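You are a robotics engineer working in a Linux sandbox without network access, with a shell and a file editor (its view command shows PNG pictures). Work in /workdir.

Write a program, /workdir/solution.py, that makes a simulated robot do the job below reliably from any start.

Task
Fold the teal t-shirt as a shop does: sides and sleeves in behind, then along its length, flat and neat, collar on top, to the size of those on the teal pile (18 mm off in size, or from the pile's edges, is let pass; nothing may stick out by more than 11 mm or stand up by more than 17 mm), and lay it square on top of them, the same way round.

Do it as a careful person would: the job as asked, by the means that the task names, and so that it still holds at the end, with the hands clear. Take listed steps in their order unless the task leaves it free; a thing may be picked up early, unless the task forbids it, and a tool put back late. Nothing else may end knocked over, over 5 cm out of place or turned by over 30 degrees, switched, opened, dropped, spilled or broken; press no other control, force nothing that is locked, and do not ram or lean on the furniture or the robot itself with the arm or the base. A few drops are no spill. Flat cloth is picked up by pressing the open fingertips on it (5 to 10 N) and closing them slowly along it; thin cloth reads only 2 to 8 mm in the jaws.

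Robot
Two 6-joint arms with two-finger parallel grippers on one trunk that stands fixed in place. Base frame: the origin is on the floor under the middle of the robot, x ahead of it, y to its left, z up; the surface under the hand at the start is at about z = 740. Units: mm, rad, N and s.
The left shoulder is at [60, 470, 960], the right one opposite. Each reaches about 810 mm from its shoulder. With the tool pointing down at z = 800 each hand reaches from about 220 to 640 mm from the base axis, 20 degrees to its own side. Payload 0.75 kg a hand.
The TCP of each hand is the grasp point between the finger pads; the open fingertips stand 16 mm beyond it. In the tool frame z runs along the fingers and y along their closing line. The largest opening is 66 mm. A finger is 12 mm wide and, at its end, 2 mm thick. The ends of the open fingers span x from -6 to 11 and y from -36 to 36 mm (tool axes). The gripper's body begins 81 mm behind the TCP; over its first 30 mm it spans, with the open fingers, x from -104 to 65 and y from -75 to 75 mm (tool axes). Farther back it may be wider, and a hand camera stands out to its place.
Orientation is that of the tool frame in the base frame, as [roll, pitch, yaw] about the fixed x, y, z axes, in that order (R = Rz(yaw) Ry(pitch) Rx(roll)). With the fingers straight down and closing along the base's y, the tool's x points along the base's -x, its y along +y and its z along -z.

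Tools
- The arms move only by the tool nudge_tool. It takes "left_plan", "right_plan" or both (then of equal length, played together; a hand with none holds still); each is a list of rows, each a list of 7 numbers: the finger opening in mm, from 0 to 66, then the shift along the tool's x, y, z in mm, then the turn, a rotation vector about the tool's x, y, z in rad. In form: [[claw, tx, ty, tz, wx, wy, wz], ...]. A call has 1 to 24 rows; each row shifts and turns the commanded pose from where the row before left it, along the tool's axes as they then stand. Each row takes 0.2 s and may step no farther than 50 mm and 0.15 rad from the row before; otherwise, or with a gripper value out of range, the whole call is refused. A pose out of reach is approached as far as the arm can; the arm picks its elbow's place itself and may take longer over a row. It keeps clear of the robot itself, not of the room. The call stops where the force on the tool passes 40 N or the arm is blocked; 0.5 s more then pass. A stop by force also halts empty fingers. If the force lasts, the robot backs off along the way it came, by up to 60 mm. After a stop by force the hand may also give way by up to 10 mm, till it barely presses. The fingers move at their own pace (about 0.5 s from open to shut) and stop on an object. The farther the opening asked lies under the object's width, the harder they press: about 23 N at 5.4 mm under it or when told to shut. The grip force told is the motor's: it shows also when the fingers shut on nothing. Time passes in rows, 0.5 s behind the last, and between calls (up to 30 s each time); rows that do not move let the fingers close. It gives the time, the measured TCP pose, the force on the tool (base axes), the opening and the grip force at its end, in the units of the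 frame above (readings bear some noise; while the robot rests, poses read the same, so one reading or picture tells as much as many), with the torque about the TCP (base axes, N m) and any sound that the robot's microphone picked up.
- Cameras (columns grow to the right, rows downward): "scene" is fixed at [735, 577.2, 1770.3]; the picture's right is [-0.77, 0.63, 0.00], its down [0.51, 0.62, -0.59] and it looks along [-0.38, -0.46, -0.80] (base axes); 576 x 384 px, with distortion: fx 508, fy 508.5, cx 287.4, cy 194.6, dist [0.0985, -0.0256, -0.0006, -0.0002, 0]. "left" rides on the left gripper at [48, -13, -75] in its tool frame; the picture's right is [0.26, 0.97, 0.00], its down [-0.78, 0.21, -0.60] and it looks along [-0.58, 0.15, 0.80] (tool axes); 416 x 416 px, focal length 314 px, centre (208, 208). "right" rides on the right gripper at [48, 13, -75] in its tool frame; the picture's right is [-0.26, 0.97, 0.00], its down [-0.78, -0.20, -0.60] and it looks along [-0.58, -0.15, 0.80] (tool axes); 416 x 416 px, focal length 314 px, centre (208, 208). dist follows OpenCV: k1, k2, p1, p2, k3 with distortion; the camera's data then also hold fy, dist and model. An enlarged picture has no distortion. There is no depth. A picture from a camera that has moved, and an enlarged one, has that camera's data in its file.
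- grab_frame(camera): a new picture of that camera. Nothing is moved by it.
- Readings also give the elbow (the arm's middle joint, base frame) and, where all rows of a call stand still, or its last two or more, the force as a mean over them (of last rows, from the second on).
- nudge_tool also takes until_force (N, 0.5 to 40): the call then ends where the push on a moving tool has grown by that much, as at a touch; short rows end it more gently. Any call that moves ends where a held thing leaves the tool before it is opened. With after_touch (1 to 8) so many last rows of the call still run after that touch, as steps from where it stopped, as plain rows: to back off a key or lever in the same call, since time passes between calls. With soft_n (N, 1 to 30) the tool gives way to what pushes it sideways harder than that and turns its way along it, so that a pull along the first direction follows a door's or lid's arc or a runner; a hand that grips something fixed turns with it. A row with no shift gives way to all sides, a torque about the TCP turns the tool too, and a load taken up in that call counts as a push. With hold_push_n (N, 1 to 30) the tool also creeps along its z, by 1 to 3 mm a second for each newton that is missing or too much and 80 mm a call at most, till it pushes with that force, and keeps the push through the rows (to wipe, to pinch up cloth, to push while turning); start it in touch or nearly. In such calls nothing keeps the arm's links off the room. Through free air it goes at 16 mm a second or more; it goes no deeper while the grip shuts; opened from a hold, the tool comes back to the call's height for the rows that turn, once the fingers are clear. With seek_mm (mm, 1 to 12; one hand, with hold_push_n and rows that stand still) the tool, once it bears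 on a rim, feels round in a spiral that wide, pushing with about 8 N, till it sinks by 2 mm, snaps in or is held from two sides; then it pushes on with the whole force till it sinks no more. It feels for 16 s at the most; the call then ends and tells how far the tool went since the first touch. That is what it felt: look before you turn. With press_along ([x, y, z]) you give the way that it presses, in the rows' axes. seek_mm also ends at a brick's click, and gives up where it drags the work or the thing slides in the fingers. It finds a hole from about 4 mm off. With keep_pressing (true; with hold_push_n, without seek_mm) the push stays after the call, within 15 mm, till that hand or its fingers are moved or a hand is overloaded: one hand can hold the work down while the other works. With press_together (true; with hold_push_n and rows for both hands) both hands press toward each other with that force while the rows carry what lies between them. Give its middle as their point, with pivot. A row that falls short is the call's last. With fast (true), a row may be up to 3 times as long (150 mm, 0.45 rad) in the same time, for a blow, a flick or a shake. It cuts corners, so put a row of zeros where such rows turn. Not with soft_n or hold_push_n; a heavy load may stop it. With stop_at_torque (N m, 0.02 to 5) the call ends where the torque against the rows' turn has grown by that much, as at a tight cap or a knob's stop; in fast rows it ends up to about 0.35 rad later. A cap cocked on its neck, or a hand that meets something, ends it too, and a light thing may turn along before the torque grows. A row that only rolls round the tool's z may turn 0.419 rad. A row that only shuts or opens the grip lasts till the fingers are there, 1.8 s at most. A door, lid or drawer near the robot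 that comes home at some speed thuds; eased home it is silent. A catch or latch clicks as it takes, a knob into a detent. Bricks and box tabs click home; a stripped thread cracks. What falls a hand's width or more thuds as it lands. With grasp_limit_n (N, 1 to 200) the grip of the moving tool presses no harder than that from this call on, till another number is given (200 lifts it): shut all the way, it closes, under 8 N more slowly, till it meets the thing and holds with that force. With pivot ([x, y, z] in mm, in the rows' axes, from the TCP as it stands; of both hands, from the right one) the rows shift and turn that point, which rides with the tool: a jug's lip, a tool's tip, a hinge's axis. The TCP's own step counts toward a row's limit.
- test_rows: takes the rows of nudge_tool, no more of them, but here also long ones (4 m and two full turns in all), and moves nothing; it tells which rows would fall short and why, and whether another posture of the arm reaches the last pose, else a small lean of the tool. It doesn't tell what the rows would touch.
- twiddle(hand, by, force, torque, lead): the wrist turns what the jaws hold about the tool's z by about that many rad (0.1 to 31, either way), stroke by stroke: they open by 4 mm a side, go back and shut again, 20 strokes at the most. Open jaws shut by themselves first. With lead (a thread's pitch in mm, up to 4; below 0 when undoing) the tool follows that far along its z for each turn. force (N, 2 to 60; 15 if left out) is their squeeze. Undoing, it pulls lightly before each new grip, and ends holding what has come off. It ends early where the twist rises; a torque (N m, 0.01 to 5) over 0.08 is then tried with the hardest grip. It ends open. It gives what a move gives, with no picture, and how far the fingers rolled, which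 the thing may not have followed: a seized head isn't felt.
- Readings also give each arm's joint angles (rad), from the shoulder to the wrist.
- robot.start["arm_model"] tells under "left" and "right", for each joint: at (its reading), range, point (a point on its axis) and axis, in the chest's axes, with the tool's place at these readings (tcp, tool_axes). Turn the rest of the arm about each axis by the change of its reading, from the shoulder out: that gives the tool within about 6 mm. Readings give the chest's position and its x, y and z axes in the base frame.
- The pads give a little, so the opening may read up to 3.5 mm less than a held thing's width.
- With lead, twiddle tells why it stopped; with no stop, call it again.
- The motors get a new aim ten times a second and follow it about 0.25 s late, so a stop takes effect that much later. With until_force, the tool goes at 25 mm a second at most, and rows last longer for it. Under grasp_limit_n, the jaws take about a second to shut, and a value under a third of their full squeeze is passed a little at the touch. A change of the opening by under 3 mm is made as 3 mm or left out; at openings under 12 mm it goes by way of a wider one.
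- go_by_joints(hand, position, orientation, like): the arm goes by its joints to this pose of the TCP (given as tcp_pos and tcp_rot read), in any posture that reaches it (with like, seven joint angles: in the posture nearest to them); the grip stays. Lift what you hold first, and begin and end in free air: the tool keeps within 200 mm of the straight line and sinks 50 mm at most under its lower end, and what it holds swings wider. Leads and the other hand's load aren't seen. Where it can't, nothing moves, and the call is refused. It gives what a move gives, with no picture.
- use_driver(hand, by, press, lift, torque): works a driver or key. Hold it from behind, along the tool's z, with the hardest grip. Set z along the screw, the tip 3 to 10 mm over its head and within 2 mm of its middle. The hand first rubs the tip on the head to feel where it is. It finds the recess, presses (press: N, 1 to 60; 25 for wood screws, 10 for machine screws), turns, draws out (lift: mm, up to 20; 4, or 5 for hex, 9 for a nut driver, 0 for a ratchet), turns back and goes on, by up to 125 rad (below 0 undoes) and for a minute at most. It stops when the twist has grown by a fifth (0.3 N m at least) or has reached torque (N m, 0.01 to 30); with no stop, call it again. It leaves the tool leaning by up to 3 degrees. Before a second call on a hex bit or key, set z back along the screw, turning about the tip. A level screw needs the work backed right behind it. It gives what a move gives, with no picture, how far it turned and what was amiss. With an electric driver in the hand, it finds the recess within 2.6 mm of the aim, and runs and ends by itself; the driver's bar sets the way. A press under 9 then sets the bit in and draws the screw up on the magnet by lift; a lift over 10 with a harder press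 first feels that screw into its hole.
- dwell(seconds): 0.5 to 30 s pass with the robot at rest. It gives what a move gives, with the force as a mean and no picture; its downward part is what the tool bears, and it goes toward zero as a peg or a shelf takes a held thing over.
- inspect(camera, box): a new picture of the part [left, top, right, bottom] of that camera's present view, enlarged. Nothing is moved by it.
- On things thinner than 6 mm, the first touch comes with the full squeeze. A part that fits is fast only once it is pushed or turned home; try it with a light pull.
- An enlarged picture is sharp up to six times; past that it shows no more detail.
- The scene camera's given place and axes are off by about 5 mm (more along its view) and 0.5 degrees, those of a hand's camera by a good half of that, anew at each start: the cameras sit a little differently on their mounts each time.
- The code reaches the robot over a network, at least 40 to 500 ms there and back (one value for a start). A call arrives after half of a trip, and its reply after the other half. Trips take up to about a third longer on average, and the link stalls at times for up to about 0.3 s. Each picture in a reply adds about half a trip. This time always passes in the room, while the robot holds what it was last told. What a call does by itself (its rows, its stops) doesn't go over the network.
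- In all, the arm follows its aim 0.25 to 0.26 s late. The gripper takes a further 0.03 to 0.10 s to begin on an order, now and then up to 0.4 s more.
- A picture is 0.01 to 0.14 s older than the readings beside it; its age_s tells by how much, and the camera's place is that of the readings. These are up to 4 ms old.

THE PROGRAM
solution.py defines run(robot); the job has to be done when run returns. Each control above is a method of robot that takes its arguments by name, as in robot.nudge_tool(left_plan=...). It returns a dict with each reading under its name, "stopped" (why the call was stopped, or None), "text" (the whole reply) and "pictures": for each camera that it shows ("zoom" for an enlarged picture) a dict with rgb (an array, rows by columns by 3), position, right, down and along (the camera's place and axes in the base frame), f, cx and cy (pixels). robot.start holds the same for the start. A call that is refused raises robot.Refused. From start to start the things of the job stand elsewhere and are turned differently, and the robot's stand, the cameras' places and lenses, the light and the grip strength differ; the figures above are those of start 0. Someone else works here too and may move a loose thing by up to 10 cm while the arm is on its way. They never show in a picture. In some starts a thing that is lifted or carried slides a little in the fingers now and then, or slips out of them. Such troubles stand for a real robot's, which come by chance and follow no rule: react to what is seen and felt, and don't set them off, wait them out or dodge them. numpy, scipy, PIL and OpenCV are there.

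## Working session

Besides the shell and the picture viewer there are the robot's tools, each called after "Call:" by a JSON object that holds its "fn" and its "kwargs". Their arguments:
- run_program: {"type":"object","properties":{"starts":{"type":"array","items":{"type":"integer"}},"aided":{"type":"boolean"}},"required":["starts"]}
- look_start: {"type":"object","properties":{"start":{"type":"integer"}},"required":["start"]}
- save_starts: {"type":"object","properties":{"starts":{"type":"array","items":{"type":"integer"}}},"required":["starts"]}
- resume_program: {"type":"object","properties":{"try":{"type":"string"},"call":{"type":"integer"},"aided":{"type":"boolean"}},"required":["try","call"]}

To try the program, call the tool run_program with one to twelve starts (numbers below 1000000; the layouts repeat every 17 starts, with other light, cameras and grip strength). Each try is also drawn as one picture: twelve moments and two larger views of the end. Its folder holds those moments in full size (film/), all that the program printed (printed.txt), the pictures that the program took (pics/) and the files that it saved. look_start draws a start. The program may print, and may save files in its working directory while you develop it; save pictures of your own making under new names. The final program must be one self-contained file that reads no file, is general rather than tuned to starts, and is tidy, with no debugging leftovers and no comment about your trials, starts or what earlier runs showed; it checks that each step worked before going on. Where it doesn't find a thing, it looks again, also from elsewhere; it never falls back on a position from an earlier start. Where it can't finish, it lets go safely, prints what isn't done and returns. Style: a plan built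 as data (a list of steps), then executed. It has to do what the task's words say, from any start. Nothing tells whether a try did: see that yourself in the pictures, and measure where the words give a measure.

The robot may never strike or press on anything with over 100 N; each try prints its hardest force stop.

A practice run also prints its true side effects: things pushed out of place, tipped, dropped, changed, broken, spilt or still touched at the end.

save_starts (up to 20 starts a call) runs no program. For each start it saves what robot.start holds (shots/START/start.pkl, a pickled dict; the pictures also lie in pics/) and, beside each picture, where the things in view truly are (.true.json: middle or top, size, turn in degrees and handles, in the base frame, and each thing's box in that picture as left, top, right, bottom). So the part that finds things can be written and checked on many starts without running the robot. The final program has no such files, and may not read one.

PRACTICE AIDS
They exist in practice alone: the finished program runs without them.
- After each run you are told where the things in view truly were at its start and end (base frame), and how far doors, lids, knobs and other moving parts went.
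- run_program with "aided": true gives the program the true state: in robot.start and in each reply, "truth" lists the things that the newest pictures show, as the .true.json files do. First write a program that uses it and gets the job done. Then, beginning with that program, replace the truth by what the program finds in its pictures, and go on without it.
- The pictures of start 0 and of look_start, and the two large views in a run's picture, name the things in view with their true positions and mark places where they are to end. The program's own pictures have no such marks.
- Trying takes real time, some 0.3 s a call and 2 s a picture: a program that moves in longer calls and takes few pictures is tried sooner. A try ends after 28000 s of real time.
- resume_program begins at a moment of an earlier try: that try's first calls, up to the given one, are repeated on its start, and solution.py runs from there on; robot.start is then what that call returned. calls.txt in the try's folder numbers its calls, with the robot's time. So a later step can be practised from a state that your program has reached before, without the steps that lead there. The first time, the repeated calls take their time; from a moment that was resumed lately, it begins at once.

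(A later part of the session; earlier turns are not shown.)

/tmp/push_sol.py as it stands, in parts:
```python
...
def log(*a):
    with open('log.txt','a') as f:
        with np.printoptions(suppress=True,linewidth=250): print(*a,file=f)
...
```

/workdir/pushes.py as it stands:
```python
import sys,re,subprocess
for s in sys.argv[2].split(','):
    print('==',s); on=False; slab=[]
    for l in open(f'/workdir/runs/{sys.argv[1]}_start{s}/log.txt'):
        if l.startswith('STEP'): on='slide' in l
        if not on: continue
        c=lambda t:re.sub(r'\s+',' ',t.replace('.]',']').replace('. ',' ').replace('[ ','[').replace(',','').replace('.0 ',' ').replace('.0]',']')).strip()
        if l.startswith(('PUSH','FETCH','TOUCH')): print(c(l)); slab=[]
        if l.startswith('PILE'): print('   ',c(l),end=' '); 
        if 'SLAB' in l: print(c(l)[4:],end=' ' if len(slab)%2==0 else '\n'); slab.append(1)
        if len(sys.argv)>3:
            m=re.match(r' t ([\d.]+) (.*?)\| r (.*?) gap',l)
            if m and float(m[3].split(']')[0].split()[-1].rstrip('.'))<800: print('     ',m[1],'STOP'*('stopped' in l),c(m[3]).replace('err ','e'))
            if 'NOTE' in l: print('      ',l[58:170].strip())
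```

Call:
{"fn": "run_program", "kwargs": {"starts": [0,2,7,9,11,13,16,10], "aided": true}}

```text
start 0: the program ran to its end; ended at 142 s after 74 calls; force stops 0; side effects: none; picture: runs/022_start0/film.png
truly, at the start (base frame, mm): teal t-shirt middle [481.0, 137.0, 766.0], its own corners (two of the hem, then the upper outer ends) [[422.0, 136.0, 746.0], [464.0, 170.0, 742.0], [478.0, 102.0, 741.0], [534.0, 273.0, 747.0]], the middle of its top edge [533.0, 158.0, 742.0], 20% lying open; blue card box right side middle [433.0, 361.0, 741.0], turned to 0.0 degrees (shut 90.0, open 0.0); blue card box right front ear middle [331.0, 361.0, 741.0], turned to -0.0 degrees (shut 90.0, open 0.0); blue card box right back ear middle [532.0, 361.0, 741.0], turned to 0.0 degrees (shut 90.0, open 0.0); blue card box middle [433.0, 480.0, 741.0], turned -90.0 degrees; blue card box front wall middle [334.0, 480.0, 741.0], turned to -0.0 degrees (shut 90.0, open 0.0); blue card box wall top middle [308.0, 480.0, 741.0], turned to -0.0 degrees (shut 90.0, open 0.0); blue card box inner wall middle [283.0, 480.0, 741.0], turned to 0.0 degrees (shut 90.0, open 0.0); blue card box back wall middle [532.0, 480.0, 741.0], turned to -0.0 degrees (shut 90.0, open 0.0); blue card box right lid wing middle [629.0, 371.0, 741.0], turned to 0.0 degrees (shut 90.0, open 0.0); blue card box left side middle [433.0, 599.0, 741.0], turned to 0.0 degrees (shut 90.0, open 0.0); blue card box lid middle [626.0, 480.0, 741.0], turned to 0.0 degrees (shut 90.0, open 0.0); blue card box left front ear middle [331.0, 599.0, 741.0], turned to -0.0 degrees (shut 90.0, open 0.0); blue card box left back ear middle [532.0, 599.0, 741.0], turned to 0.0 degrees (shut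 90.0, open 0.0)
truly, at the end (base frame, mm): teal t-shirt middle [481.0, 137.0, 766.0], its own corners (two of the hem, then the upper outer ends) [[422.0, 136.0, 746.0], [464.0, 170.0, 742.0], [478.0, 102.0, 741.0], [534.0, 273.0, 747.0]], the middle of its top edge [533.0, 158.0, 742.0], 20% lying open; blue card box right front ear middle [331.0, 361.0, 741.0], turned to -0.0 degrees (shut 90.0, open 0.0); blue card box right side middle [433.0, 361.0, 741.0], turned to 0.0 degrees (shut 90.0, open 0.0); blue card box front wall middle [334.0, 480.0, 741.0], turned to -0.0 degrees (shut 90.0, open 0.0); blue card box wall top middle [308.0, 480.0, 741.0], turned to -0.0 degrees (shut 90.0, open 0.0); blue card box middle [433.0, 480.0, 741.0], turned -90.0 degrees; blue card box right back ear middle [532.0, 361.0, 741.0], turned to 0.0 degrees (shut 90.0, open 0.0); blue card box inner wall middle [283.0, 480.0, 741.0], turned to 0.0 degrees (shut 90.0, open 0.0); blue card box back wall middle [532.0, 480.0, 741.0], turned to -0.0 degrees (shut 90.0, open 0.0); folded teal t-shirt middle [531.0, -534.0, 771.0], turned -93.0 degrees; blue card box right lid wing middle [629.0, 371.0, 741.0], turned to 0.0 degrees (shut 90.0, open 0.0); folded teal t-shirt middle [541.0, -538.0, 750.0], turned -93.0 degrees; blue card box lid middle [626.0, 480.0, 741.0], turned to 0.0 degrees (shut 90.0, open 0.0)
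truly, parts that move: blue card box right side turns from 90 (shut) to 0 (open) degrees: 0 at the start, 0 to 0 on the way, 0 at the end; blue card box right front ear turns from 90 (shut) to 0 (open) degrees: -0 at the start, -0 to -0 on the way, -0 at the end; blue card box right back ear turns from 90 (shut) to 0 (open) degrees: 0 at the start, 0 to 0 on the way, 0 at the end; blue card box front wall turns from 90 (shut) to 0 (open) degrees: -0 at the start, -0 to -0 on the way, -0 at the end; blue card box wall top turns from 90 (shut) to 0 (open) degrees: -0 at the start, -0 to -0 on the way, -0 at the end; blue card box inner wall turns from 90 (shut) to 0 (open) degrees: 0 at the start, 0 to 0 on the way, 0 at the end; blue card box back wall turns from 90 (shut) to 0 (open) degrees: -0 at the start, -0 to -0 on the way, -0 at the end; blue card box right lid wing turns from 90 (shut) to 0 (open) degrees: 0 at the start, 0 to 0 on the way, 0 at the end

start 2: the program ran to its end; ended at 85 s after 51 calls; force stops 0; side effects: none; picture: runs/022_start2/film.png
truly, at the start (base frame, mm): teal t-shirt middle [354.0, 35.0, 766.0], its own corners (two of the hem, then the upper outer ends) [[295.0, 24.0, 746.0], [331.0, 65.0, 742.0], [357.0, 0.0, 741.0], [383.0, 178.0, 747.0]], the middle of its top edge [401.0, 64.0, 742.0], 20% lying open; blue card box right back ear middle [432.0, 361.0, 741.0], turned to 0.0 degrees (shut 90.0, open 0.0); blue card box right side middle [333.0, 361.0, 741.0], turned to 0.0 degrees (shut 90.0, open 0.0); blue card box back wall middle [433.0, 480.0, 741.0], turned to -0.0 degrees (shut 90.0, open 0.0); blue card box right lid wing middle [529.0, 371.0, 741.0], turned to 0.0 degrees (shut 90.0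, open 0.0); blue card box middle [333.0, 480.0, 741.0], turned -90.0 degrees; blue card box lid middle [527.0, 480.0, 741.0], turned to 0.0 degrees (shut 90.0, open 0.0); blue card box right front ear middle [232.0, 361.0, 741.0], turned to -0.0 degrees (shut 90.0, open 0.0); blue card box left back ear middle [432.0, 599.0, 741.0], turned to 0.0 degrees (shut 90.0, open 0.0); blue card box lid flap middle [616.0, 480.0, 741.0], turned to 0.0 degrees (shut 90.0, open 0.0); blue card box left lid wing middle [529.0, 589.0, 741.0], turned to 0.0 degrees (shut 90.0, open 0.0); blue card box left side middle [333.0, 599.0, 741.0], turned to 0.0 degrees (shut 90.0, open 0.0); blue card box inner wall middle [183.0, 480.0, 741.0], turned to 0.0 degrees (shut 90.0, open 0.0); cased cassette middle [450.0, 671.0, 775.0], turned 0.0 degrees; box leaflet middle [747.0, 480.0, 873.0], turned -90.0 degrees
truly, at the end (base frame, mm): teal t-shirt middle [354.0, 35.0, 766.0], its own corners (two of the hem, then the upper outer ends) [[295.0, 24.0, 746.0], [331.0, 65.0, 742.0], [357.0, 0.0, 741.0], [383.0, 178.0, 747.0]], the middle of its top edge [401.0, 64.0, 742.0], 20% lying open; blue card box right side middle [333.0, 361.0, 741.0], turned to 0.0 degrees (shut 90.0, open 0.0); blue card box right back ear middle [432.0, 361.0, 741.0], turned to 0.0 degrees (shut 90.0, open 0.0); folded teal t-shirt middle [466.0, -450.0, 771.0], turned -69.0 degrees; blue card box right front ear middle [232.0, 361.0, 741.0], turned to -0.0 degrees (shut 90.0, open 0.0); folded teal t-shirt middle [476.0, -445.0, 750.0], turned -69.0 degrees; blue card box back wall middle [433.0, 480.0, 741.0], turned to -0.0 degrees (shut 90.0, open 0.0); blue card box right lid wing middle [529.0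, 371.0, 741.0], turned to 0.0 degrees (shut 90.0, open 0.0); blue card box front wall middle [234.0, 480.0, 741.0], turned to -0.0 degrees (shut 90.0, open 0.0); blue card box wall top middle [208.0, 480.0, 741.0], turned to -0.0 degrees (shut 90.0, open 0.0); blue card box lid middle [527.0, 480.0, 741.0], turned to 0.0 degrees (shut 90.0, open 0.0); blue card box inner wall middle [183.0, 480.0, 741.0], turned to 0.0 degrees (shut 90.0, open 0.0); blue card box lid flap middle [616.0, 480.0, 741.0], turned to 0.0 degrees (shut 90.0, open 0.0)
truly, parts that move: blue card box right back ear turns from 90 (shut) to 0 (open) degrees: 0 at the start, 0 to 0 on the way, 0 at the end; blue card box right side turns from 90 (shut) to 0 (open) degrees: 0 at the start, 0 to 0 on the way, 0 at the end; blue card box back wall turns from 90 (shut) to 0 (open) degrees: -0 at the start, -0 to -0 on the way, -0 at the end; blue card box right lid wing turns from 90 (shut) to 0 (open) degrees: 0 at the start, 0 to 0 on the way, 0 at the end; blue card box lid turns from 90 (shut) to 0 (open) degrees: 0 at the start, 0 to 0 on the way, 0 at the end; blue card box right front ear turns from 90 (shut) to 0 (open) degrees: -0 at the start, -0 to -0 on the way, -0 at the end; blue card box left back ear turns from 90 (shut) to 0 (open) degrees: 0 at the start, 0 to 0 on the way, 0 at the end; blue card box lid flap turns from 90 (shut) to 0 (open) degrees: 0 at the start, 0 to 0 on the way, 0 at the end

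start 7: the program ran to its end; ended at 88 s after 50 calls; force stops 0; side effects: none; picture: runs/022_start7/film.png
truly, at the start (base frame, mm): teal t-shirt middle [523.0, 88.0, 766.0], its own corners (two of the hem, then the upper outer ends) [[463.0, 86.0, 746.0], [504.0, 120.0, 742.0], [520.0, 53.0, 741.0], [573.0, 225.0, 747.0]], the middle of its top edge [574.0, 110.0, 742.0], 20% lying open; blue card box right front ear middle [332.0, 411.0, 741.0], turned to -0.0 degrees (shut 90.0, open 0.0); blue card box right side middle [433.0, 411.0, 741.0], turned to 0.0 degrees (shut 90.0, open 0.0); blue card box right back ear middle [532.0, 411.0, 741.0], turned to 0.0 degrees (shut 90.0, open 0.0); folded teal t-shirt middle [401.0, -412.0, 771.0], turned -104.0 degrees; blue card box front wall middle [334.0, 530.0, 741.0], turned to -0.0 degrees (shut 90.0, open 0.0); blue card box wall top middle [308.0, 530.0, 741.0], turned to -0.0 degrees (shut 90.0, open 0.0); blue card box inner wall middle [283.0, 530.0, 741.0], turned to 0.0 degrees (shut 90.0, open 0.0); folded teal t-shirt middle [411.0, -414.0, 750.0], turned -107.0 degrees; blue card box middle [433.0, 530.0, 741.0], turned -90.0 degrees
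truly, at the end (base frame, mm): teal t-shirt middle [523.0, 88.0, 766.0], its own corners (two of the hem, then the upper outer ends) [[463.0, 86.0, 746.0], [504.0, 120.0, 742.0], [520.0, 53.0, 741.0], [573.0, 225.0, 747.0]], the middle of its top edge [574.0, 110.0, 742.0], 20% lying open; folded teal t-shirt middle [393.0, -413.0, 771.0], turned -109.0 degrees; folded teal t-shirt middle [406.0, -416.0, 750.0], turned -109.0 degrees; blue card box right front ear middle [332.0, 411.0, 741.0], turned to -0.0 degrees (shut 90.0, open 0.0); blue card box right side middle [433.0, 411.0, 741.0], turned to 0.0 degrees (shut 90.0, open 0.0); blue card box right back ear middle [532.0, 411.0, 741.0], turned to 0.0 degrees (shut 90.0, open 0.0); blue card box front wall middle [334.0, 530.0, 741.0], turned to -0.0 degrees (shut 90.0, open 0.0); blue card box wall top middle [308.0, 530.0, 741.0], turned to -0.0 degrees (shut 90.0, open 0.0); blue card box inner wall middle [283.0, 530.0, 741.0], turned to 0.0 degrees (shut 90.0, open 0.0); blue card box right lid wing middle [629.0, 421.0, 741.0], turned to 0.0 degrees (shut 90.0, open 0.0)
truly, parts that move: blue card box right front ear turns from 90 (shut) to 0 (open) degrees: -0 at the start, -0 to -0 on the way, -0 at the end; blue card box right side turns from 90 (shut) to 0 (open) degrees: 0 at the start, 0 to 0 on the way, 0 at the end; blue card box right back ear turns from 90 (shut) to 0 (open) degrees: 0 at the start, 0 to 0 on the way, 0 at the end; blue card box front wall turns from 90 (shut) to 0 (open) degrees: -0 at the start, -0 to -0 on the way, -0 at the end; blue card box wall top turns from 90 (shut) to 0 (open) degrees: -0 at the start, -0 to -0 on the way, -0 at the end; blue card box inner wall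 turns from 90 (shut) to 0 (open) degrees: 0 at the start, 0 to 0 on the way, 0 at the end; blue card box back wall turns from 90 (shut) to 0 (open) degrees: -0 at the start, -0 to -0 on the way, -0 at the end; blue card box right lid wing turns from 90 (shut) to 0 (open) degrees: 0 at the start, 0 to 0 on the way, 0 at the end

start 9: the program ran to its end; ended at 161 s after 73 calls; force stops 0; side effects: none; picture: runs/022_start9/film.png
truly, at the start (base frame, mm): teal t-shirt middle [423.0, 118.0, 766.0], its own corners (two of the hem, then the upper outer ends) [[365.0, 104.0, 746.0], [399.0, 146.0, 742.0], [428.0, 83.0, 741.0], [446.0, 262.0, 747.0]], the middle of its top edge [469.0, 149.0, 742.0], 20% lying open; blue card box right front ear middle [331.0, 361.0, 741.0], turned to -0.0 degrees (shut 90.0, open 0.0); blue card box right side middle [433.0, 361.0, 741.0], turned to 0.0 degrees (shut 90.0, open 0.0); blue card box right back ear middle [532.0, 361.0, 741.0], turned to 0.0 degrees (shut 90.0, open 0.0); blue card box front wall middle [334.0, 480.0, 741.0], turned to -0.0 degrees (shut 90.0, open 0.0); blue card box wall top middle [308.0, 480.0, 741.0], turned to -0.0 degrees (shut 90.0, open 0.0); blue card box middle [433.0, 480.0, 741.0], turned -90.0 degrees; blue card box inner wall middle [283.0, 480.0, 741.0], turned to 0.0 degrees (shut 90.0, open 0.0); blue card box right lid wing middle [629.0, 371.0, 741.0], turned to 0.0 degrees (shut 90.0, open 0.0); blue card box back wall middle [532.0, 480.0, 741.0], turned to -0.0 degrees (shut 90.0, open 0.0)
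truly, at the end (base frame, mm): teal t-shirt middle [423.0, 118.0, 766.0], its own corners (two of the hem, then the upper outer ends) [[365.0, 104.0, 746.0], [399.0, 146.0, 742.0], [428.0, 83.0, 741.0], [446.0, 262.0, 747.0]], the middle of its top edge [469.0, 149.0, 742.0], 20% lying open; blue card box right front ear middle [331.0, 361.0, 741.0], turned to -0.0 degrees (shut 90.0, open 0.0); blue card box right side middle [433.0, 361.0, 741.0], turned to 0.0 degrees (shut 90.0, open 0.0); blue card box right back ear middle [532.0, 361.0, 741.0], turned to 0.0 degrees (shut 90.0, open 0.0); folded teal t-shirt middle [507.0, -528.0, 771.0], turned -92.0 degrees; blue card box back wall middle [532.0, 480.0, 741.0], turned to -0.0 degrees (shut 90.0, open 0.0); folded teal t-shirt middle [525.0, -533.0, 750.0], turned -90.0 degrees; blue card box right lid wing middle [629.0, 371.0, 741.0], turned to 0.0 degrees (shut 90.0, open 0.0); blue card box lid middle [626.0, 480.0, 741.0], turned to 0.0 degrees (shut 90.0, open 0.0)
truly, parts that move: blue card box right front ear turns from 90 (shut) to 0 (open) degrees: -0 at the start, -0 to -0 on the way, -0 at the end; blue card box right side turns from 90 (shut) to 0 (open) degrees: 0 at the start, 0 to 0 on the way, 0 at the end; blue card box right back ear turns from 90 (shut) to 0 (open) degrees: 0 at the start, 0 to 0 on the way, 0 at the end; blue card box front wall turns from 90 (shut) to 0 (open) degrees: -0 at the start, -0 to -0 on the way, -0 at the end; blue card box wall top turns from 90 (shut) to 0 (open) degrees: -0 at the start, -0 to -0 on the way, -0 at the end; blue card box inner wall turns from 90 (shut) to 0 (open) degrees: 0 at the start, 0 to 0 on the way, 0 at the end; blue card box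 right lid wing turns from 90 (shut) to 0 (open) degrees: 0 at the start, 0 to 0 on the way, 0 at the end; blue card box back wall turns from 90 (shut) to 0 (open) degrees: -0 at the start, -0 to -0 on the way, -0 at the end

start 11: the program ran to its end; ended at 138 s after 81 calls; force stops 1, the hardest at 40 N; side effects: none; picture: runs/022_start11/film.png
truly, at the start (base frame, mm): teal t-shirt middle [432.0, 64.0, 766.0], its own corners (two of the hem, then the upper outer ends) [[372.0, 61.0, 746.0], [413.0, 96.0, 742.0], [429.0, 29.0, 741.0], [481.0, 201.0, 747.0]], the middle of its top edge [482.0, 86.0, 742.0], 20% lying open; blue card box right front ear middle [332.0, 361.0, 741.0], turned to -0.0 degrees (shut 90.0, open 0.0); blue card box right side middle [433.0, 361.0, 741.0], turned to 0.0 degrees (shut 90.0, open 0.0); blue card box right back ear middle [532.0, 361.0, 741.0], turned to 0.0 degrees (shut 90.0, open 0.0)
truly, at the end (base frame, mm): teal t-shirt middle [432.0, 64.0, 766.0], its own corners (two of the hem, then the upper outer ends) [[372.0, 61.0, 746.0], [413.0, 96.0, 742.0], [429.0, 29.0, 741.0], [481.0, 201.0, 747.0]], the middle of its top edge [482.0, 86.0, 742.0], 20% lying open; folded teal t-shirt middle [449.0, -383.0, 771.0], turned -112.0 degrees; blue card box right front ear middle [332.0, 361.0, 741.0], turned to -0.0 degrees (shut 90.0, open 0.0); blue card box right side middle [433.0, 361.0, 741.0], turned to 0.0 degrees (shut 90.0, open 0.0); blue card box front wall middle [334.0, 480.0, 741.0], turned to -0.0 degrees (shut 90.0, open 0.0); blue card box wall top middle [308.0, 480.0, 741.0], turned to -0.0 degrees (shut 90.0, open 0.0); blue card box middle [433.0, 480.0,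 741.0], turned -90.0 degrees; blue card box inner wall middle [283.0, 480.0, 741.0], turned to 0.0 degrees (shut 90.0, open 0.0); blue card box right back ear middle [532.0, 361.0, 741.0], turned to 0.0 degrees (shut 90.0, open 0.0); blue card box back wall middle [533.0, 480.0, 741.0], turned to -0.0 degrees (shut 90.0, open 0.0); blue card box right lid wing middle [629.0, 371.0, 741.0], turned to 0.0 degrees (shut 90.0, open 0.0); blue card box left front ear middle [332.0, 599.0, 741.0], turned to -0.0 degrees (shut 90.0, open 0.0); blue card box left side middle [433.0, 599.0, 741.0], turned to 0.0 degrees (shut 90.0, open 0.0); blue card box lid middle [627.0, 480.0, 741.0], turned to 0.0 degrees (shut 90.0, open 0.0); blue card box left back ear middle [532.0, 599.0, 741.0], turned to 0.0 degrees (shut 90.0, open 0.0)
truly, parts that move: blue card box right front ear turns from 90 (shut) to 0 (open) degrees: -0 at the start, -0 to -0 on the way, -0 at the end; blue card box right side turns from 90 (shut) to 0 (open) degrees: 0 at the start, 0 to 0 on the way, 0 at the end; blue card box right back ear turns from 90 (shut) to 0 (open) degrees: 0 at the start, 0 to 0 on the way, 0 at the end; blue card box front wall turns from 90 (shut) to 0 (open) degrees: -0 at the start, -0 to -0 on the way, -0 at the end; blue card box inner wall turns from 90 (shut) to 0 (open) degrees: 0 at the start, 0 to 0 on the way, 0 at the end; blue card box back wall turns from 90 (shut) to 0 (open) degrees: -0 at the start, -0 to -0 on the way, -0 at the end; blue card box right lid wing turns from 90 (shut) to 0 (open) degrees: 0 at the start, 0 to 0 on the way, 0 at the end; blue card box left front ear turns from 90 (shut) to 0 (open) degrees: -0 at the start, -0 to -0 on the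 way, -0 at the end
while sliding the pile: stopped in row 6 (right hand): the force on the tool passed its limit at 40 N (the readings are from after the stop); the commanded pose is now the measured one

start 13: the program ran to its end; ended at 133 s after 73 calls; force stops 0; side effects: none; picture: runs/022_start13/film.png
truly, at the start (base frame, mm): teal t-shirt middle [475.0, 42.0, 766.0], its own corners (two of the hem, then the upper outer ends) [[434.0, -2.0, 746.0], [439.0, 52.0, 742.0], [497.0, 15.0, 741.0], [414.0, 174.0, 747.0]], the middle of its top edge [495.0, 93.0, 742.0], 20% lying open; blue card box right front ear middle [282.0, 311.0, 741.0], turned to -0.0 degrees (shut 90.0, open 0.0); blue card box right side middle [383.0, 311.0, 741.0], turned to 0.0 degrees (shut 90.0, open 0.0); blue card box right back ear middle [482.0, 311.0, 741.0], turned to 0.0 degrees (shut 90.0, open 0.0); blue card box front wall middle [284.0, 430.0, 741.0], turned to -0.0 degrees (shut 90.0, open 0.0); blue card box middle [383.0, 430.0, 741.0], turned -90.0 degrees; blue card box wall top middle [258.0, 430.0, 741.0], turned to -0.0 degrees (shut 90.0, open 0.0); blue card box inner wall middle [233.0, 430.0, 741.0], turned to 0.0 degrees (shut 90.0, open 0.0); blue card box right lid wing middle [579.0, 321.0, 741.0], turned to 0.0 degrees (shut 90.0, open 0.0); blue card box back wall middle [483.0, 430.0, 741.0], turned to -0.0 degrees (shut 90.0, open 0.0)
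truly, at the end (base frame, mm): teal t-shirt middle [475.0, 42.0, 766.0], its own corners (two of the hem, then the upper outer ends) [[434.0, -2.0, 746.0], [439.0, 52.0, 742.0], [497.0, 15.0, 741.0], [414.0, 174.0, 747.0]], the middle of its top edge [495.0, 93.0, 742.0], 20% lying open; blue card box right side middle [383.0, 311.0, 741.0], turned to 0.0 degrees (shut 90.0, open 0.0); blue card box right front ear middle [282.0, 311.0, 741.0], turned to -0.0 degrees (shut 90.0, open 0.0); blue card box middle [383.0, 430.0, 741.0], turned -90.0 degrees; blue card box front wall middle [284.0, 430.0, 741.0], turned to -0.0 degrees (shut 90.0, open 0.0); blue card box right back ear middle [482.0, 311.0, 741.0], turned to 0.0 degrees (shut 90.0, open 0.0); blue card box wall top middle [258.0, 430.0, 741.0], turned to -0.0 degrees (shut 90.0, open 0.0); blue card box inner wall middle [233.0, 430.0, 741.0], turned to 0.0 degrees (shut 90.0, open 0.0); blue card box back wall middle [483.0, 430.0, 741.0], turned to -0.0 degrees (shut 90.0, open 0.0); blue card box right lid wing middle [579.0, 321.0, 741.0], turned to 0.0 degrees (shut 90.0, open 0.0); blue card box lid middle [577.0, 430.0, 741.0], turned to 0.0 degrees (shut 90.0, open 0.0); folded teal t-shirt middle [455.0, -571.0, 771.0], turned -106.0 degrees; folded teal t-shirt middle [458.0, -578.0, 750.0], turned -107.0 degrees
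truly, parts that move: blue card box right front ear turns from 90 (shut) to 0 (open) degrees: -0 at the start, -0 to -0 on the way, -0 at the end; blue card box right side turns from 90 (shut) to 0 (open) degrees: 0 at the start, 0 to 0 on the way, 0 at the end; blue card box right back ear turns from 90 (shut) to 0 (open) degrees: 0 at the start, 0 to 0 on the way, 0 at the end; blue card box front wall turns from 90 (shut) to 0 (open) degrees: -0 at the start, -0 to -0 on the way, -0 at the end; blue card box wall top turns from 90 (shut) to 0 (open) degrees: -0 at the start, -0 to -0 on the way, -0 at the end; blue card box inner wall turns from 90 (shut) to 0 (open) degrees: 0 at the start, 0 to 0 on the way, 0 at the end; blue card box right lid wing turns from 90 (shut) to 0 (open) degrees: 0 at the start, 0 to 0 on the way, 0 at the end; blue card box back wall turns from 90 (shut) to 0 (open) degrees: -0 at the start, -0 to -0 on the way, -0 at the end

start 16: the program ran to its end; ended at 99 s after 53 calls; force stops 0; side effects: none; picture: runs/022_start16/film.png
truly, at the start (base frame, mm): teal t-shirt middle [544.0, 92.0, 766.0], its own corners (two of the hem, then the upper outer ends) [[484.0, 89.0, 746.0], [525.0, 124.0, 742.0], [542.0, 57.0, 741.0], [592.0, 230.0, 747.0]], the middle of its top edge [594.0, 114.0, 742.0], 20% lying open; blue card box right front ear middle [332.0, 361.0, 741.0], turned to -0.0 degrees (shut 90.0, open 0.0); blue card box right side middle [433.0, 361.0, 741.0], turned to 0.0 degrees (shut 90.0, open 0.0); blue card box right back ear middle [532.0, 361.0, 741.0], turned to 0.0 degrees (shut 90.0, open 0.0); blue card box front wall middle [334.0, 480.0, 741.0], turned to -0.0 degrees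 (shut 90.0, open 0.0); blue card box wall top middle [308.0, 480.0, 741.0], turned to -0.0 degrees (shut 90.0, open 0.0); blue card box inner wall middle [283.0, 480.0, 741.0], turned to 0.0 degrees (shut 90.0, open 0.0); blue card box middle [433.0, 480.0, 741.0], turned -90.0 degrees
truly, at the end (base frame, mm): teal t-shirt middle [544.0, 92.0, 766.0], its own corners (two of the hem, then the upper outer ends) [[484.0, 89.0, 746.0], [525.0, 124.0, 742.0], [542.0, 57.0, 741.0], [592.0, 230.0, 747.0]], the middle of its top edge [594.0, 114.0, 742.0], 20% lying open; blue card box right front ear middle [332.0, 361.0, 741.0], turned to -0.0 degrees (shut 90.0, open 0.0); blue card box right side middle [433.0, 361.0, 741.0], turned to 0.0 degrees (shut 90.0, open 0.0); blue card box front wall middle [334.0, 480.0, 741.0], turned to -0.0 degrees (shut 90.0, open 0.0); blue card box wall top middle [308.0, 480.0, 741.0], turned to -0.0 degrees (shut 90.0, open 0.0); blue card box middle [433.0, 480.0, 741.0], turned -90.0 degrees; blue card box inner wall middle [283.0, 480.0, 741.0], turned to 0.0 degrees (shut 90.0, open 0.0); blue card box right back ear middle [532.0, 361.0, 741.0], turned to 0.0 degrees (shut 90.0, open 0.0); folded teal t-shirt middle [490.0, -508.0, 771.0], turned -63.0 degrees; folded teal t-shirt middle [502.0, -499.0, 750.0], turned -63.0 degrees; blue card box back wall middle [533.0, 480.0, 741.0], turned to -0.0 degrees (shut 90.0, open 0.0); blue card box right lid wing middle [629.0, 371.0, 741.0], turned to 0.0 degrees (shut 90.0, open 0.0); blue card box lid middle [627.0, 480.0, 741.0], turned to 0.0 degrees (shut 90.0, open 0.0)
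truly, parts that move: blue card box right front ear turns from 90 (shut) to 0 (open) degrees: -0 at the start, -0 to -0 on the way, -0 at the end; blue card box right side turns from 90 (shut) to 0 (open) degrees: 0 at the start, 0 to 0 on the way, 0 at the end; blue card box right back ear turns from 90 (shut) to 0 (open) degrees: 0 at the start, 0 to 0 on the way, 0 at the end; blue card box front wall turns from 90 (shut) to 0 (open) degrees: -0 at the start, -0 to -0 on the way, -0 at the end; blue card box wall top turns from 90 (shut) to 0 (open) degrees: -0 at the start, -0 to -0 on the way, -0 at the end; blue card box inner wall turns from 90 (shut) to 0 (open) degrees: 0 at the start, 0 to 0 on the way, 0 at the end; blue card box back wall turns from 90 (shut) to 0 (open) degrees: -0 at the start, -0 to -0 on the way, -0 at the end; blue card box right lid wing turns from 90 (shut) to 0 (open) degrees: 0 at the start, 0 to 0 on the way, 0 at the end

start 10: the program ran to its end; ended at 201 s after 103 calls; force stops 2, the hardest at 40 N; side effects: none; picture: runs/022_start10/film.png
truly, at the start (base frame, mm): teal t-shirt middle [534.0, 77.0, 766.0], its own corners (two of the hem, then the upper outer ends) [[475.0, 72.0, 746.0], [514.0, 108.0, 742.0], [533.0, 42.0, 741.0], [577.0, 216.0, 747.0]], the middle of its top edge [584.0, 101.0, 742.0], 20% lying open; blue card box right front ear middle [382.0, 411.0, 741.0], turned to -0.0 degrees (shut 90.0, open 0.0); blue card box right side middle [483.0, 411.0, 741.0], turned to 0.0 degrees (shut 90.0, open 0.0); blue card box right back ear middle [582.0, 411.0, 741.0], turned to 0.0 degrees (shut 90.0, open 0.0); blue card box wall top middle [358.0, 530.0, 741.0], turned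 to -0.0 degrees (shut 90.0, open 0.0); blue card box inner wall middle [333.0, 530.0, 741.0], turned to 0.0 degrees (shut 90.0, open 0.0); blue card box front wall middle [384.0, 530.0, 741.0], turned to -0.0 degrees (shut 90.0, open 0.0)
truly, at the end (base frame, mm): teal t-shirt middle [534.0, 77.0, 766.0], its own corners (two of the hem, then the upper outer ends) [[475.0, 72.0, 746.0], [514.0, 108.0, 742.0], [533.0, 42.0, 741.0], [577.0, 216.0, 747.0]], the middle of its top edge [584.0, 101.0, 742.0], 20% lying open; blue card box right front ear middle [382.0, 411.0, 741.0], turned to -0.0 degrees (shut 90.0, open 0.0); folded teal t-shirt middle [487.0, -439.0, 771.0], turned -79.0 degrees; folded teal t-shirt middle [499.0, -428.0, 750.0], turned -82.0 degrees; blue card box wall top middle [358.0, 530.0, 741.0], turned to -0.0 degrees (shut 90.0, open 0.0); blue card box front wall middle [384.0, 530.0, 741.0], turned to -0.0 degrees (shut 90.0, open 0.0); blue card box inner wall middle [333.0, 530.0, 741.0], turned to 0.0 degrees (shut 90.0, open 0.0)
truly, parts that move: blue card box right front ear turns from 90 (shut) to 0 (open) degrees: -0 at the start, -0 to -0 on the way, -0 at the end; blue card box right side turns from 90 (shut) to 0 (open) degrees: 0 at the start, 0 to 0 on the way, 0 at the end; blue card box right back ear turns from 90 (shut) to 0 (open) degrees: 0 at the start, 0 to 0 on the way, 0 at the end; blue card box wall top turns from 90 (shut) to 0 (open) degrees: -0 at the start, -0 to -0 on the way, -0 at the end; blue card box inner wall turns from 90 (shut) to 0 (open) degrees: 0 at the start, 0 to 0 on the way, 0 at the end; blue card box front wall turns from 90 (shut) to 0 (open) degrees: -0 at the start, -0 to -0 on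 the way, -0 at the end; blue card box right lid wing turns from 90 (shut) to 0 (open) degrees: 0 at the start, 0 to 0 on the way, 0 at the end; blue card box back wall turns from 90 (shut) to 0 (open) degrees: -0 at the start, -0 to -0 on the way, -0 at the end
while sliding the pile: stopped in row 5 (right hand): the force on the tool passed its limit at 40 N (the readings are from after the stop); the commanded pose is now the measured one
while sliding the pile: stopped in row 6 (right hand): the force on the tool passed its limit at 40 N (the readings are from after the stop); the commanded pose is now the measured one
```

```bash
cd /workdir; python3 pushes.py 022 0,2,7,9,11,13,16,10 | cut -c1-150; python3 pushes.py 022 0,2 v | cut -c1-150; grep -l CRASH runs/022*/log.txt
```

```text
== 0
    PILE [521.92 -532.93 -0.16] 0.75  [532 -530 771] -99.0  [541 -535 750] -101.0
PUSH [521.92 -532.93 -0.16] [388 -245 0.22] 287 cost 22 [460 -360 0.84]
    PILE [449.97 -375.7 0.91] 0.76  [457 -375 771] -37.0  [463 -368 750] -42.0
PUSH [449.97 -375.7 0.91] [388 -245 0.22] 140 cost 8 [388 -245 0.22]
    PILE [378.96 -247.52 0.35] 0.77  [387 -244 771] -70.0  [399 -242 750] -71.0
FETCHED 13.048476005096303
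PUSH [378.96 -247.52 0.35] [521.92 -532.93 -0.16] 225 cost 22 [530 -640 0.36]
    PILE [528.5 -632.01 0.31] 0.77  [538 -629 771] -73.0  [549 -620 750] -73.0
PUSH [528.5 -632.01 0.31] [521.92 -532.93 -0.16] 74 cost 3 [521.92 -532.93 -0.16]
    PILE [521.84 -537.21 -0.04] 0.77  [531 -534 771] -93.0  [541 -538 750] -93.0
 [531 -534 771] -93.0  [541 -538 750] -93.0
== 2
    PILE [468.57 -453.68 0.43] 0.75  [460 -459 771] -66.0  [467 -450 750] -68.0
PUSH [468.57 -453.68 0.43] [388 -245 0.22] 202 cost 4 [388 -245 0.22]
    PILE [390.39 -250.94 0.3 ] 0.77  [384 -254 771] -74.0  [395 -248 750] -75.0
FETCHED 8.377679262906428
PUSH [390.39 -250.94 0.3 ] [468.57 -453.68 0.43] 152 cost 2 [468.57 -453.68 0.43]
    PILE [474.65 -446.31 0.39] 0.77  [466 -450 771] -69.0  [476 -445 750] -69.0
 [466 -450 771] -69.0  [476 -445 750] -69.0
== 7
    PILE [392.06 -413.14 -0.27] 0.75  [401 -412 771] -104.0  [411 -414 750] -107.0
PUSH [392.06 -413.14 -0.27] [388 -245 0.22] 156 cost 4 [388 -245 0.22]
    PILE [385.68 -250.15 0.26] 0.77  [391 -248 771] -74.0  [405 -244 750] -78.0
FETCHED 5.830790290625637
PUSH [385.68 -250.15 0.26] [392.06 -413.14 -0.27] 118 cost 3 [392.06 -413.14 -0.27]
    PILE [384.69 -414.67 -0.33] 0.77  [393 -413 771] -109.0  [406 -416 750] -109.0
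 [393 -413 771] -109.0  [406 -416 750] -109.0
== 9
    PILE [507.92 -526.17 -0.09] 0.75  [509 -528 771] -95.0  [518 -530 750] -97.0
PUSH [507.92 -526.17 -0.09] [388 -245 0.22] 276 cost 21 [440 -340 0.78]
    PILE [429.5 -339.29 0.86] 0.76  [427 -341 771] -40.0  [437 -337 750] -44.0
PUSH [429.5 -339.29 0.86] [388 -245 0.22] 104 cost 8 [388 -245 0.22]
    PILE [388.22 -246.64 0.3 ] 0.77  [387 -247 771] -72.0  [402 -245 750] -74.0
FETCHED 6.029851405889891
PUSH [388.22 -246.64 0.3 ] [507.92 -526.17 -0.09] 214 cost 21 [520 -620 0.36]
    PILE [516.25 -618.95 0.3 ] 0.75  [513 -622 771] -74.0  [530 -606 750] -73.0
PUSH [516.25 -618.95 0.3 ] [507.92 -526.17 -0.09] 69 cost 2 [507.92 -526.17 -0.09]
    PILE [510.56 -527.7 -0.02] 0.77  [507 -528 771] -92.0  [525 -533 750] -90.0
 [507 -528 771] -92.0  [525 -533 750] -90.0
== 11
    PILE [447.81 -386.37 -0.42] 0.74  [449 -387 771] -114.0  [459 -383 750] -116.0
PUSH [447.81 -386.37 -0.42] [388 -245 0.22] 146 cost 19 [390 -360 -0.18]
    PILE [383.49 -361.84 -0.17] 0.76  [385 -362 771] -100.0  [393 -366 750] -102.0
PUSH [383.49 -361.84 -0.17] [388 -245 0.22] 109 cost 3 [388 -245 0.22]
    PILE [386.42 -344.32 -0.1 ] 0.68  [388 -347 771] -95.0  [394 -354 750] -99.0
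    PILE [386.14 -346.89 -0.08] 0.76  [388 -347 771] -95.0  [394 -354 750] -99.0
PUSH [386.14 -346.89 -0.08] [388 -245 0.22] 94 cost 3 [388 -245 0.22]
    PILE [376.03 -248.31 0.21] 0.76  [377 -248 771] -79.0  [387 -243 750] -82.0
FETCHED 11.210764949721822
PUSH [376.03 -248.31 0.21] [447.81 -386.37 -0.42] 114 cost 21 [420 -540 0.06]
    PILE [414.6 -538.14 -0.01] 0.76  [415 -538 771] -91.0  [423 -537 750] -92.0
PUSH [414.6 -538.14 -0.01] [447.81 -386.37 -0.42] 111 cost 2 [447.81 -386.37 -0.42]
    PILE [447.26 -383.52 -0.37] 0.75  [449 -383 771] -112.0  [449 -383 771] -112.0
== 13
    PILE [457.98 -572.02 -0.35] 0.74  [456 -570 771] -110.0  [466 -568 750] -112.0
PUSH [457.98 -572.02 -0.35] [388 -245 0.22] 304 cost 20 [430 -340 0.6]
    PILE [422.69 -344.15 0.64] 0.74  [418 -342 771] -53.0  [426 -339 750] -57.0
PUSH [422.69 -344.15 0.64] [388 -245 0.22] 100 cost 5 [388 -245 0.22]
    PILE [383.29 -245.43 0.34] 0.77  [380 -242 771] -71.0  [391 -241 750] -72.0
FETCHED 10.140871118905494
PUSH [383.29 -245.43 0.34] [457.98 -572.02 -0.35] 238 cost 20 [440 -660 -0.06]
    PILE [444.41 -661.18 -0.08] 0.72  [444 -660 771] -94.0  [448 -658 750] -97.0
PUSH [444.41 -661.18 -0.08] [457.98 -572.02 -0.35] 65 cost 2 [457.98 -572.02 -0.35]
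    PILE [455.79 -574.27 -0.27] 0.77  [455 -571 771] -106.0  [458 -578 750] -107.0
 [455 -571 771] -106.0  [458 -578 750] -107.0
== 16
    PILE [497.91 -505.77 0.53] 0.75  [495 -508 771] -59.0  [500 -499 750] -62.0
PUSH [497.91 -505.77 0.53] [388 -245 0.22] 256 cost 4 [388 -245 0.22]
    PILE [390.46 -246.81 0.29] 0.77  [387 -247 771] -73.0  [400 -244 750] -75.0
FETCHED 6.007901575338929
PUSH [390.46 -246.81 0.29] [497.91 -505.77 0.53] 197 cost 4 [497.91 -505.77 0.53]
    PILE [496.16 -505.83 0.49] 0.78  [490 -508 771] -63.0  [502 -499 750] -63.0
 [490 -508 771] -63.0  [502 -499 750] -63.0
== 10
    PILE [500.18 -445.34 0.16] 0.75  [504 -444 771] -80.0  [515 -432 750] -82.0
PUSH [500.18 -445.34 0.16] [388 -245 0.22] 207 cost 21 [440 -320 0.72]
    PILE [431.65 -317.1 0.8 ] 0.75  [432 -316 771] -43.0  [442 -312 750] -48.0
PUSH [431.65 -317.1 0.8 ] [388 -245 0.22] 87 cost 4 [388 -245 0.22]
    PILE [394.73 -243.68 0.29] 0.76  [397 -241 771] -73.0  [412 -239 750] -74.0
FETCHED 8.276979192591646
PUSH [394.73 -243.68 0.29] [500.18 -445.34 0.16] 159 cost 20 [450 -340 0.72]
    PILE [459.08 -329.65 0.78] 0.75  [462 -328 771] -45.0  [465 -319 750] -48.0
PUSH [459.08 -329.65 0.78] [500.18 -445.34 0.16] 92 cost 7 [500.18 -445.34 0.16]
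    PILE [462.35 -333.2 0.78] 0.46  [462 -328 771] -45.0     PILE [459.68 -329.21 0.77] 0.76  [462 -328 771] -45.0
 [465 -319 750] -48.0 PUSH [459.68 -329.21 0.77] [500.18 -445.34 0.16] 92 cost 7 [500.18 -445.34 0.16]
    PILE [467.09 -345.09 0.69] 0.5  [467 -340 771] -50.0  [471 -332 750] -53.0
    PILE [463.95 -340.78 0.69] 0.75  [467 -340 771] -50.0  [471 -332 750] -53.0
PUSH [463.95 -340.78 0.69] [500.18 -445.34 0.16] 83 cost 5 [500.18 -445.34 0.16]
    PILE [484.62 -440.95 0.17] 0.76  [487 -439 771] -79.0  [499 -428 750] -82.0
 [487 -439 771] -79.0  [499 -428 750] -82.0
== 0
    PILE [521.92 -532.93 -0.16] 0.75  [532 -530 771] -99.0  [541 -535 750] -101.0
PUSH [521.92 -532.93 -0.16] [388 -245 0.22] 287 cost 22 [460 -360 0.84]
      46.4  [534 -690 777] [0.05 0.32 1.41] e[-3 7 -0] F [1.4 -0.8 0.9]
      47.2  [534 -690 759] [0.04 0.33 1.41] e[-6 12 -3] F [-7.6 2.6 6.5]
      49.6  [590 -539 761] [-0.1 0.31 1.9 ] e[-5 5 -1] F [-4.5 0.3 1.7]
      51.6  [577 -404 759] [-0.22 0.21 2.4 ] e[-1 8 -2] F [0.9 0.5 1.7]
      52.4  [575 -405 759] [-0.22 0.22 2.41] e[-1 11 -2] F [5 0.4 7.2]
    PILE [449.97 -375.7 0.91] 0.76  [457 -375 771] -37.0  [463 -368 750] -42.0
PUSH [449.97 -375.7 0.91] [388 -245 0.22] 140 cost 8 [388 -245 0.22]
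      75.2  [544 -503 779] [-0.23 0.21 2.48] e[-2 10 2] F [0.4 0.5 1.6]
      76.0  [542 -506 760] [-0.24 0.21 2.49] e[-4 16 0] F [-1.1 0.4 1.4]
      78.3  [433 -450 759] [-0.15 0.27 2.13] e[2 3 -0] F [5.9 -3.6 2.3]
      80.1  [366 -368 759] [-0.06 0.31 1.79] e[2 5 -0] F [3.9 -4.6 3.2]
      80.9  [366 -368 759] [-0.05 0.31 1.78] e[3 7 -0] F [4.5 -4 3.8]
    PILE [378.96 -247.52 0.35] 0.77  [387 -244 771] -70.0  [399 -242 750] -71.0
FETCHED 13.048476005096303
PUSH [378.96 -247.52 0.35] [521.92 -532.93 -0.16] 225 cost 22 [530 -640 0.36]
      95.3  [319 -87 784] [0.11 -0.27 -1.21] e[-3 11 7] F [-0.4 1.9 1.5]
      96.1  [323 -100 762] [0.11 -0.27 -1.21] e[-4 11 7] F [0.4 0.3 0.5]
      98.3  [369 -222 759] [0.12 -0.26 -1.2 ] e[-8 21 4] F [0.2 5.4 3.4]
      100.1  [411 -329 759] [0.11 -0.26 -1.2 ] e[-7 19 5] F [0 4.3 5.6]
      101.9  [445 -428 760] [0.1 -0.26 -1.21] e[-9 18 5] F [-4.1 1.5 4.1]
      103.7  [486 -522 760] [0.11 -0.25 -1.2 ] e[-7 20 5] F [-4.4 4.5 6.9]
      104.5  [488 -529 759] [0.11 -0.25 -1.2 ] e[-6 22 5] F [-3.4 2.5 4.6]
    PILE [528.5 -632.01 0.31] 0.77  [538 -629 771] -73.0  [549 -620 750] -73.0
PUSH [528.5 -632.01 0.31] [521.92 -532.93 -0.16] 74 cost 3 [521.92 -532.93 -0.16]
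      121.1  [533 -781 772] [0.03 0.23 1.87] e[-7 13 -6] F [-5.6 4.4 -0.5]
      122.1  [543 -787 762] [0.08 0.2 1.88] e[-3 18 -6] F [-4.6 3.8 1.7]
      124.3  [464 -645 759] [0.04 0.32 1.41] e[-5 11 -8] F [2.2 -1.9 0.5]
      125.1  [465 -643 759] [0.04 0.32 1.41] e[-7 12 -8] F [0.5 -1.5 0.5]
    PILE [521.84 -537.21 -0.04] 0.77  [531 -534 771] -93.0  [541 -538 750] -93.0
 [531 -534 771] -93.0  [541 -538 750] -93.0
== 2
    PILE [468.57 -453.68 0.43] 0.75  [460 -459 771] -66.0  [467 -450 750] -68.0
PUSH [468.57 -453.68 0.43] [388 -245 0.22] 202 cost 4 [388 -245 0.22]
      46.6  [535 -600 774] [-0.13 0.29 2 ] e[2 0 -4] F [0.1 -0.7 0.6]
      47.4  [531 -598 763] [-0.12 0.29 2 ] e[1 1 -2] F [1.4 0.1 0.2]
      49.7  [459 -464 759] [-0.09 0.3 1.9 ] e[2 0 -6] F [2.1 -1 4.5]
      51.5  [417 -367 759] [-0.05 0.3 1.79] e[7 -6 -6] F [4 -3.8 5.9]
      52.3  [414 -363 759] [-0.05 0.31 1.78] e[10 -9 -6] F [3.7 -6.4 6.6]
    PILE [390.39 -250.94 0.3 ] 0.77  [384 -254 771] -74.0  [395 -248 750] -75.0
FETCHED 8.377679262906428
PUSH [390.39 -250.94 0.3 ] [468.57 -453.68 0.43] 152 cost 2 [468.57 -453.68 0.43]
      66.7  [339 -96 784] [0.1 -0.27 -1.26] e[1 4 7] F [1 0.6 -0.2]
      67.5  [340 -101 761] [0.1 -0.27 -1.27] e[2 4 7] F [1 -0.2 0.7]
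      69.7  [374 -220 759] [0.14 -0.23 -1.18] e[-4 28 4] F [-1.5 9 4]
      71.5  [419 -347 759] [0.15 -0.23 -1.12] e[1 22 4] F [-0.4 6.8 1]
      72.4  [419 -350 759] [0.15 -0.23 -1.11] e[5 21 4] F [2.1 8.6 6.8]
    PILE [474.65 -446.31 0.39] 0.77  [466 -450 771] -69.0  [476 -445 750] -69.0
 [466 -450 771] -69.0  [476 -445 750] -69.0
```

```bash
cd /workdir; for s in 11 10; do grep -h "^layout" runs/022_start$s/log.txt; grep -h -B4 -A1 "stopped in" runs/022_start$s/log.txt | sed -e 's/  */ /g; s/\. / /g; s/\.\]/]/g; s/\[ /[/g; s/, / /g; s/(right hand).*measured one//' | cut -c1-200; done; python3 - <<'E'
import re,glob
for f in sorted(glob.glob('/workdir/runs/022_start*/log.txt')):
    F=[]
    for l in open(f):
        m=re.match(r' t ([\d.]+) (.*?)\| r \[(.*?)\].*F \[(.*?)\]',l)
        if m and float(m[3].split()[-1])<765: F.append(round(sum(float(v)**2 for v in m[4].split(','))**.5))
    print(f[14:26],F)
E
```

```text
layout 11 {'glide': 3.0, 'plean': 0.3}
PUSH [383.49 -361.84 -0.17] [388 -245 0.22] 109 cost 3 [388 -245 0.22]
 t 55.2 | r [383 -497 987] [0.2 0.36 0.65] err [2 0 10] F [0.5 -0.1 1.5] gap 66.0 | l [360 330 1058] [0.35 -0.17 -0.43] err [0 0 -2] F [1.1 -1.2 0.3] gap 66.0
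 t 57.8 | r [377 -521 785] [0.06 0.32 1.4 ] err [2 1 8] F [1.1 0.1 1.2] gap 66.0 | l [360 330 1058] [0.35 -0.17 -0.43] err [-0 0 -2] F [0.8 0.3 -0.4] gap 66.0
 t 58.5 | r [377 -519 761] [0.06 0.32 1.4 ] err [4 3 7] F [0.8 -0.4 1.7] gap 66.0
 t 60.2 stopped in row 6  | r [399 -465 758] [0.04 0.32 1.46] err [-31 -108 5] F [3.7 2.2 -0.6] gap 66.0
 t 61.8 | r [403 -511 899] [0.02 0.32 1.44] err [-6 -3 -6] F [-1.1 1.4 -1.0] gap 66.0
layout 10 {'glide': 5.0, 'plean': 0.2}
 TRUTH {'centre': [534.0 77.0 766.0] 'corners': [[405.0 83.0 745.0] [500.0 -52.0 769.0] [654.0 75.0 743.0] [567.0 223.0 748.0]] 'top_z': 820.0 'own_corners': [[475.0 72.0 746.0] [514.0 108.0 742.0] [5
PUSH [459.08 -329.65 0.78] [500.18 -445.34 0.16] 92 cost 7 [500.18 -445.34 0.16]
 t 145.9 | r [385 -175 782] [0.15 -0.13 -0.79] err [-1 5 4] F [-0.3 0.7 0.5] gap 65.9 | l [359 330 1060] [0.36 -0.18 -0.43] err [-1 0 0] F [0.2 0.1 -0.3] gap 65.9
 t 147.0 | r [387 -180 761] [0.15 -0.13 -0.79] err [0 6 4] F [0.3 1.2 0.9] gap 65.9
 t 148.7 stopped in row 5  | r [414 -197 757] [0.12 -0.13 -0.82] err [-121 130 -1] F [1.4 2.1 2.2] gap 65.9
 t 150.6 | r [402 -158 896] [0.11 -0.15 -0.81] err [-4 -5 -8] F [-0.4 -0.1 -1.4] gap 65.9
--
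 TRUTH {'centre': [534.0 77.0 766.0] 'corners': [[405.0 83.0 745.0] [500.0 -52.0 769.0] [654.0 75.0 743.0] [567.0 223.0 748.0]] 'top_z': 820.0 'own_corners': [[475.0 72.0 746.0] [514.0 108.0 742.0] [5
PUSH [459.68 -329.21 0.77] [500.18 -445.34 0.16] 92 cost 7 [500.18 -445.34 0.16]
 t 164.4 | r [385 -177 786] [0.15 -0.14 -0.78] err [-2 3 8] F [-0.1 1.2 1.5] gap 65.9 | l [359 330 1060] [0.36 -0.18 -0.43] err [-1 0 0] F [-0.6 -0.9 0.0] gap 65.9
 t 165.4 | r [388 -180 762] [0.15 -0.14 -0.78] err [-2 4 9] F [0.7 -0.4 0.7] gap 65.9
 t 167.4 stopped in row 6  | r [439 -208 757] [0.12 -0.15 -0.91] err [-96 117 4] F [4.8 0.6 2.9] gap 65.7
 t 169.3 | r [423 -162 896] [0.1 -0.16 -0.89] err [-10 1 -8] F [0.2 -0.1 -1.7] gap 65.9
022_start0/l [10, 5, 2, 9, 2, 7, 7, 7, 1, 6, 7, 6, 9, 6, 6, 3, 2]
022_start10/ [1, 3, 11, 14, 2, 11, 13, 1, 14, 10, 2, 3, 1, 6, 1, 7, 12]
022_start11/ [7, 5, 6, 2, 4, 2, 9, 4, 1, 6, 5, 3, 3, 3, 8, 13, 8]
022_start13/ [4, 10, 3, 9, 1, 12, 12, 0, 5, 9, 10, 16, 12, 3, 6, 10]
022_start16/ [1, 5, 6, 5, 7, 1, 10, 10, 6, 8]
022_start2/l [1, 5, 8, 10, 1, 10, 7, 11]
022_start7/l [3, 3, 4, 7, 2, 7, 8, 10]
022_start9/l [1, 5, 8, 12, 2, 11, 12, 1, 7, 13, 13, 7, 7, 7, 4, 5]
```

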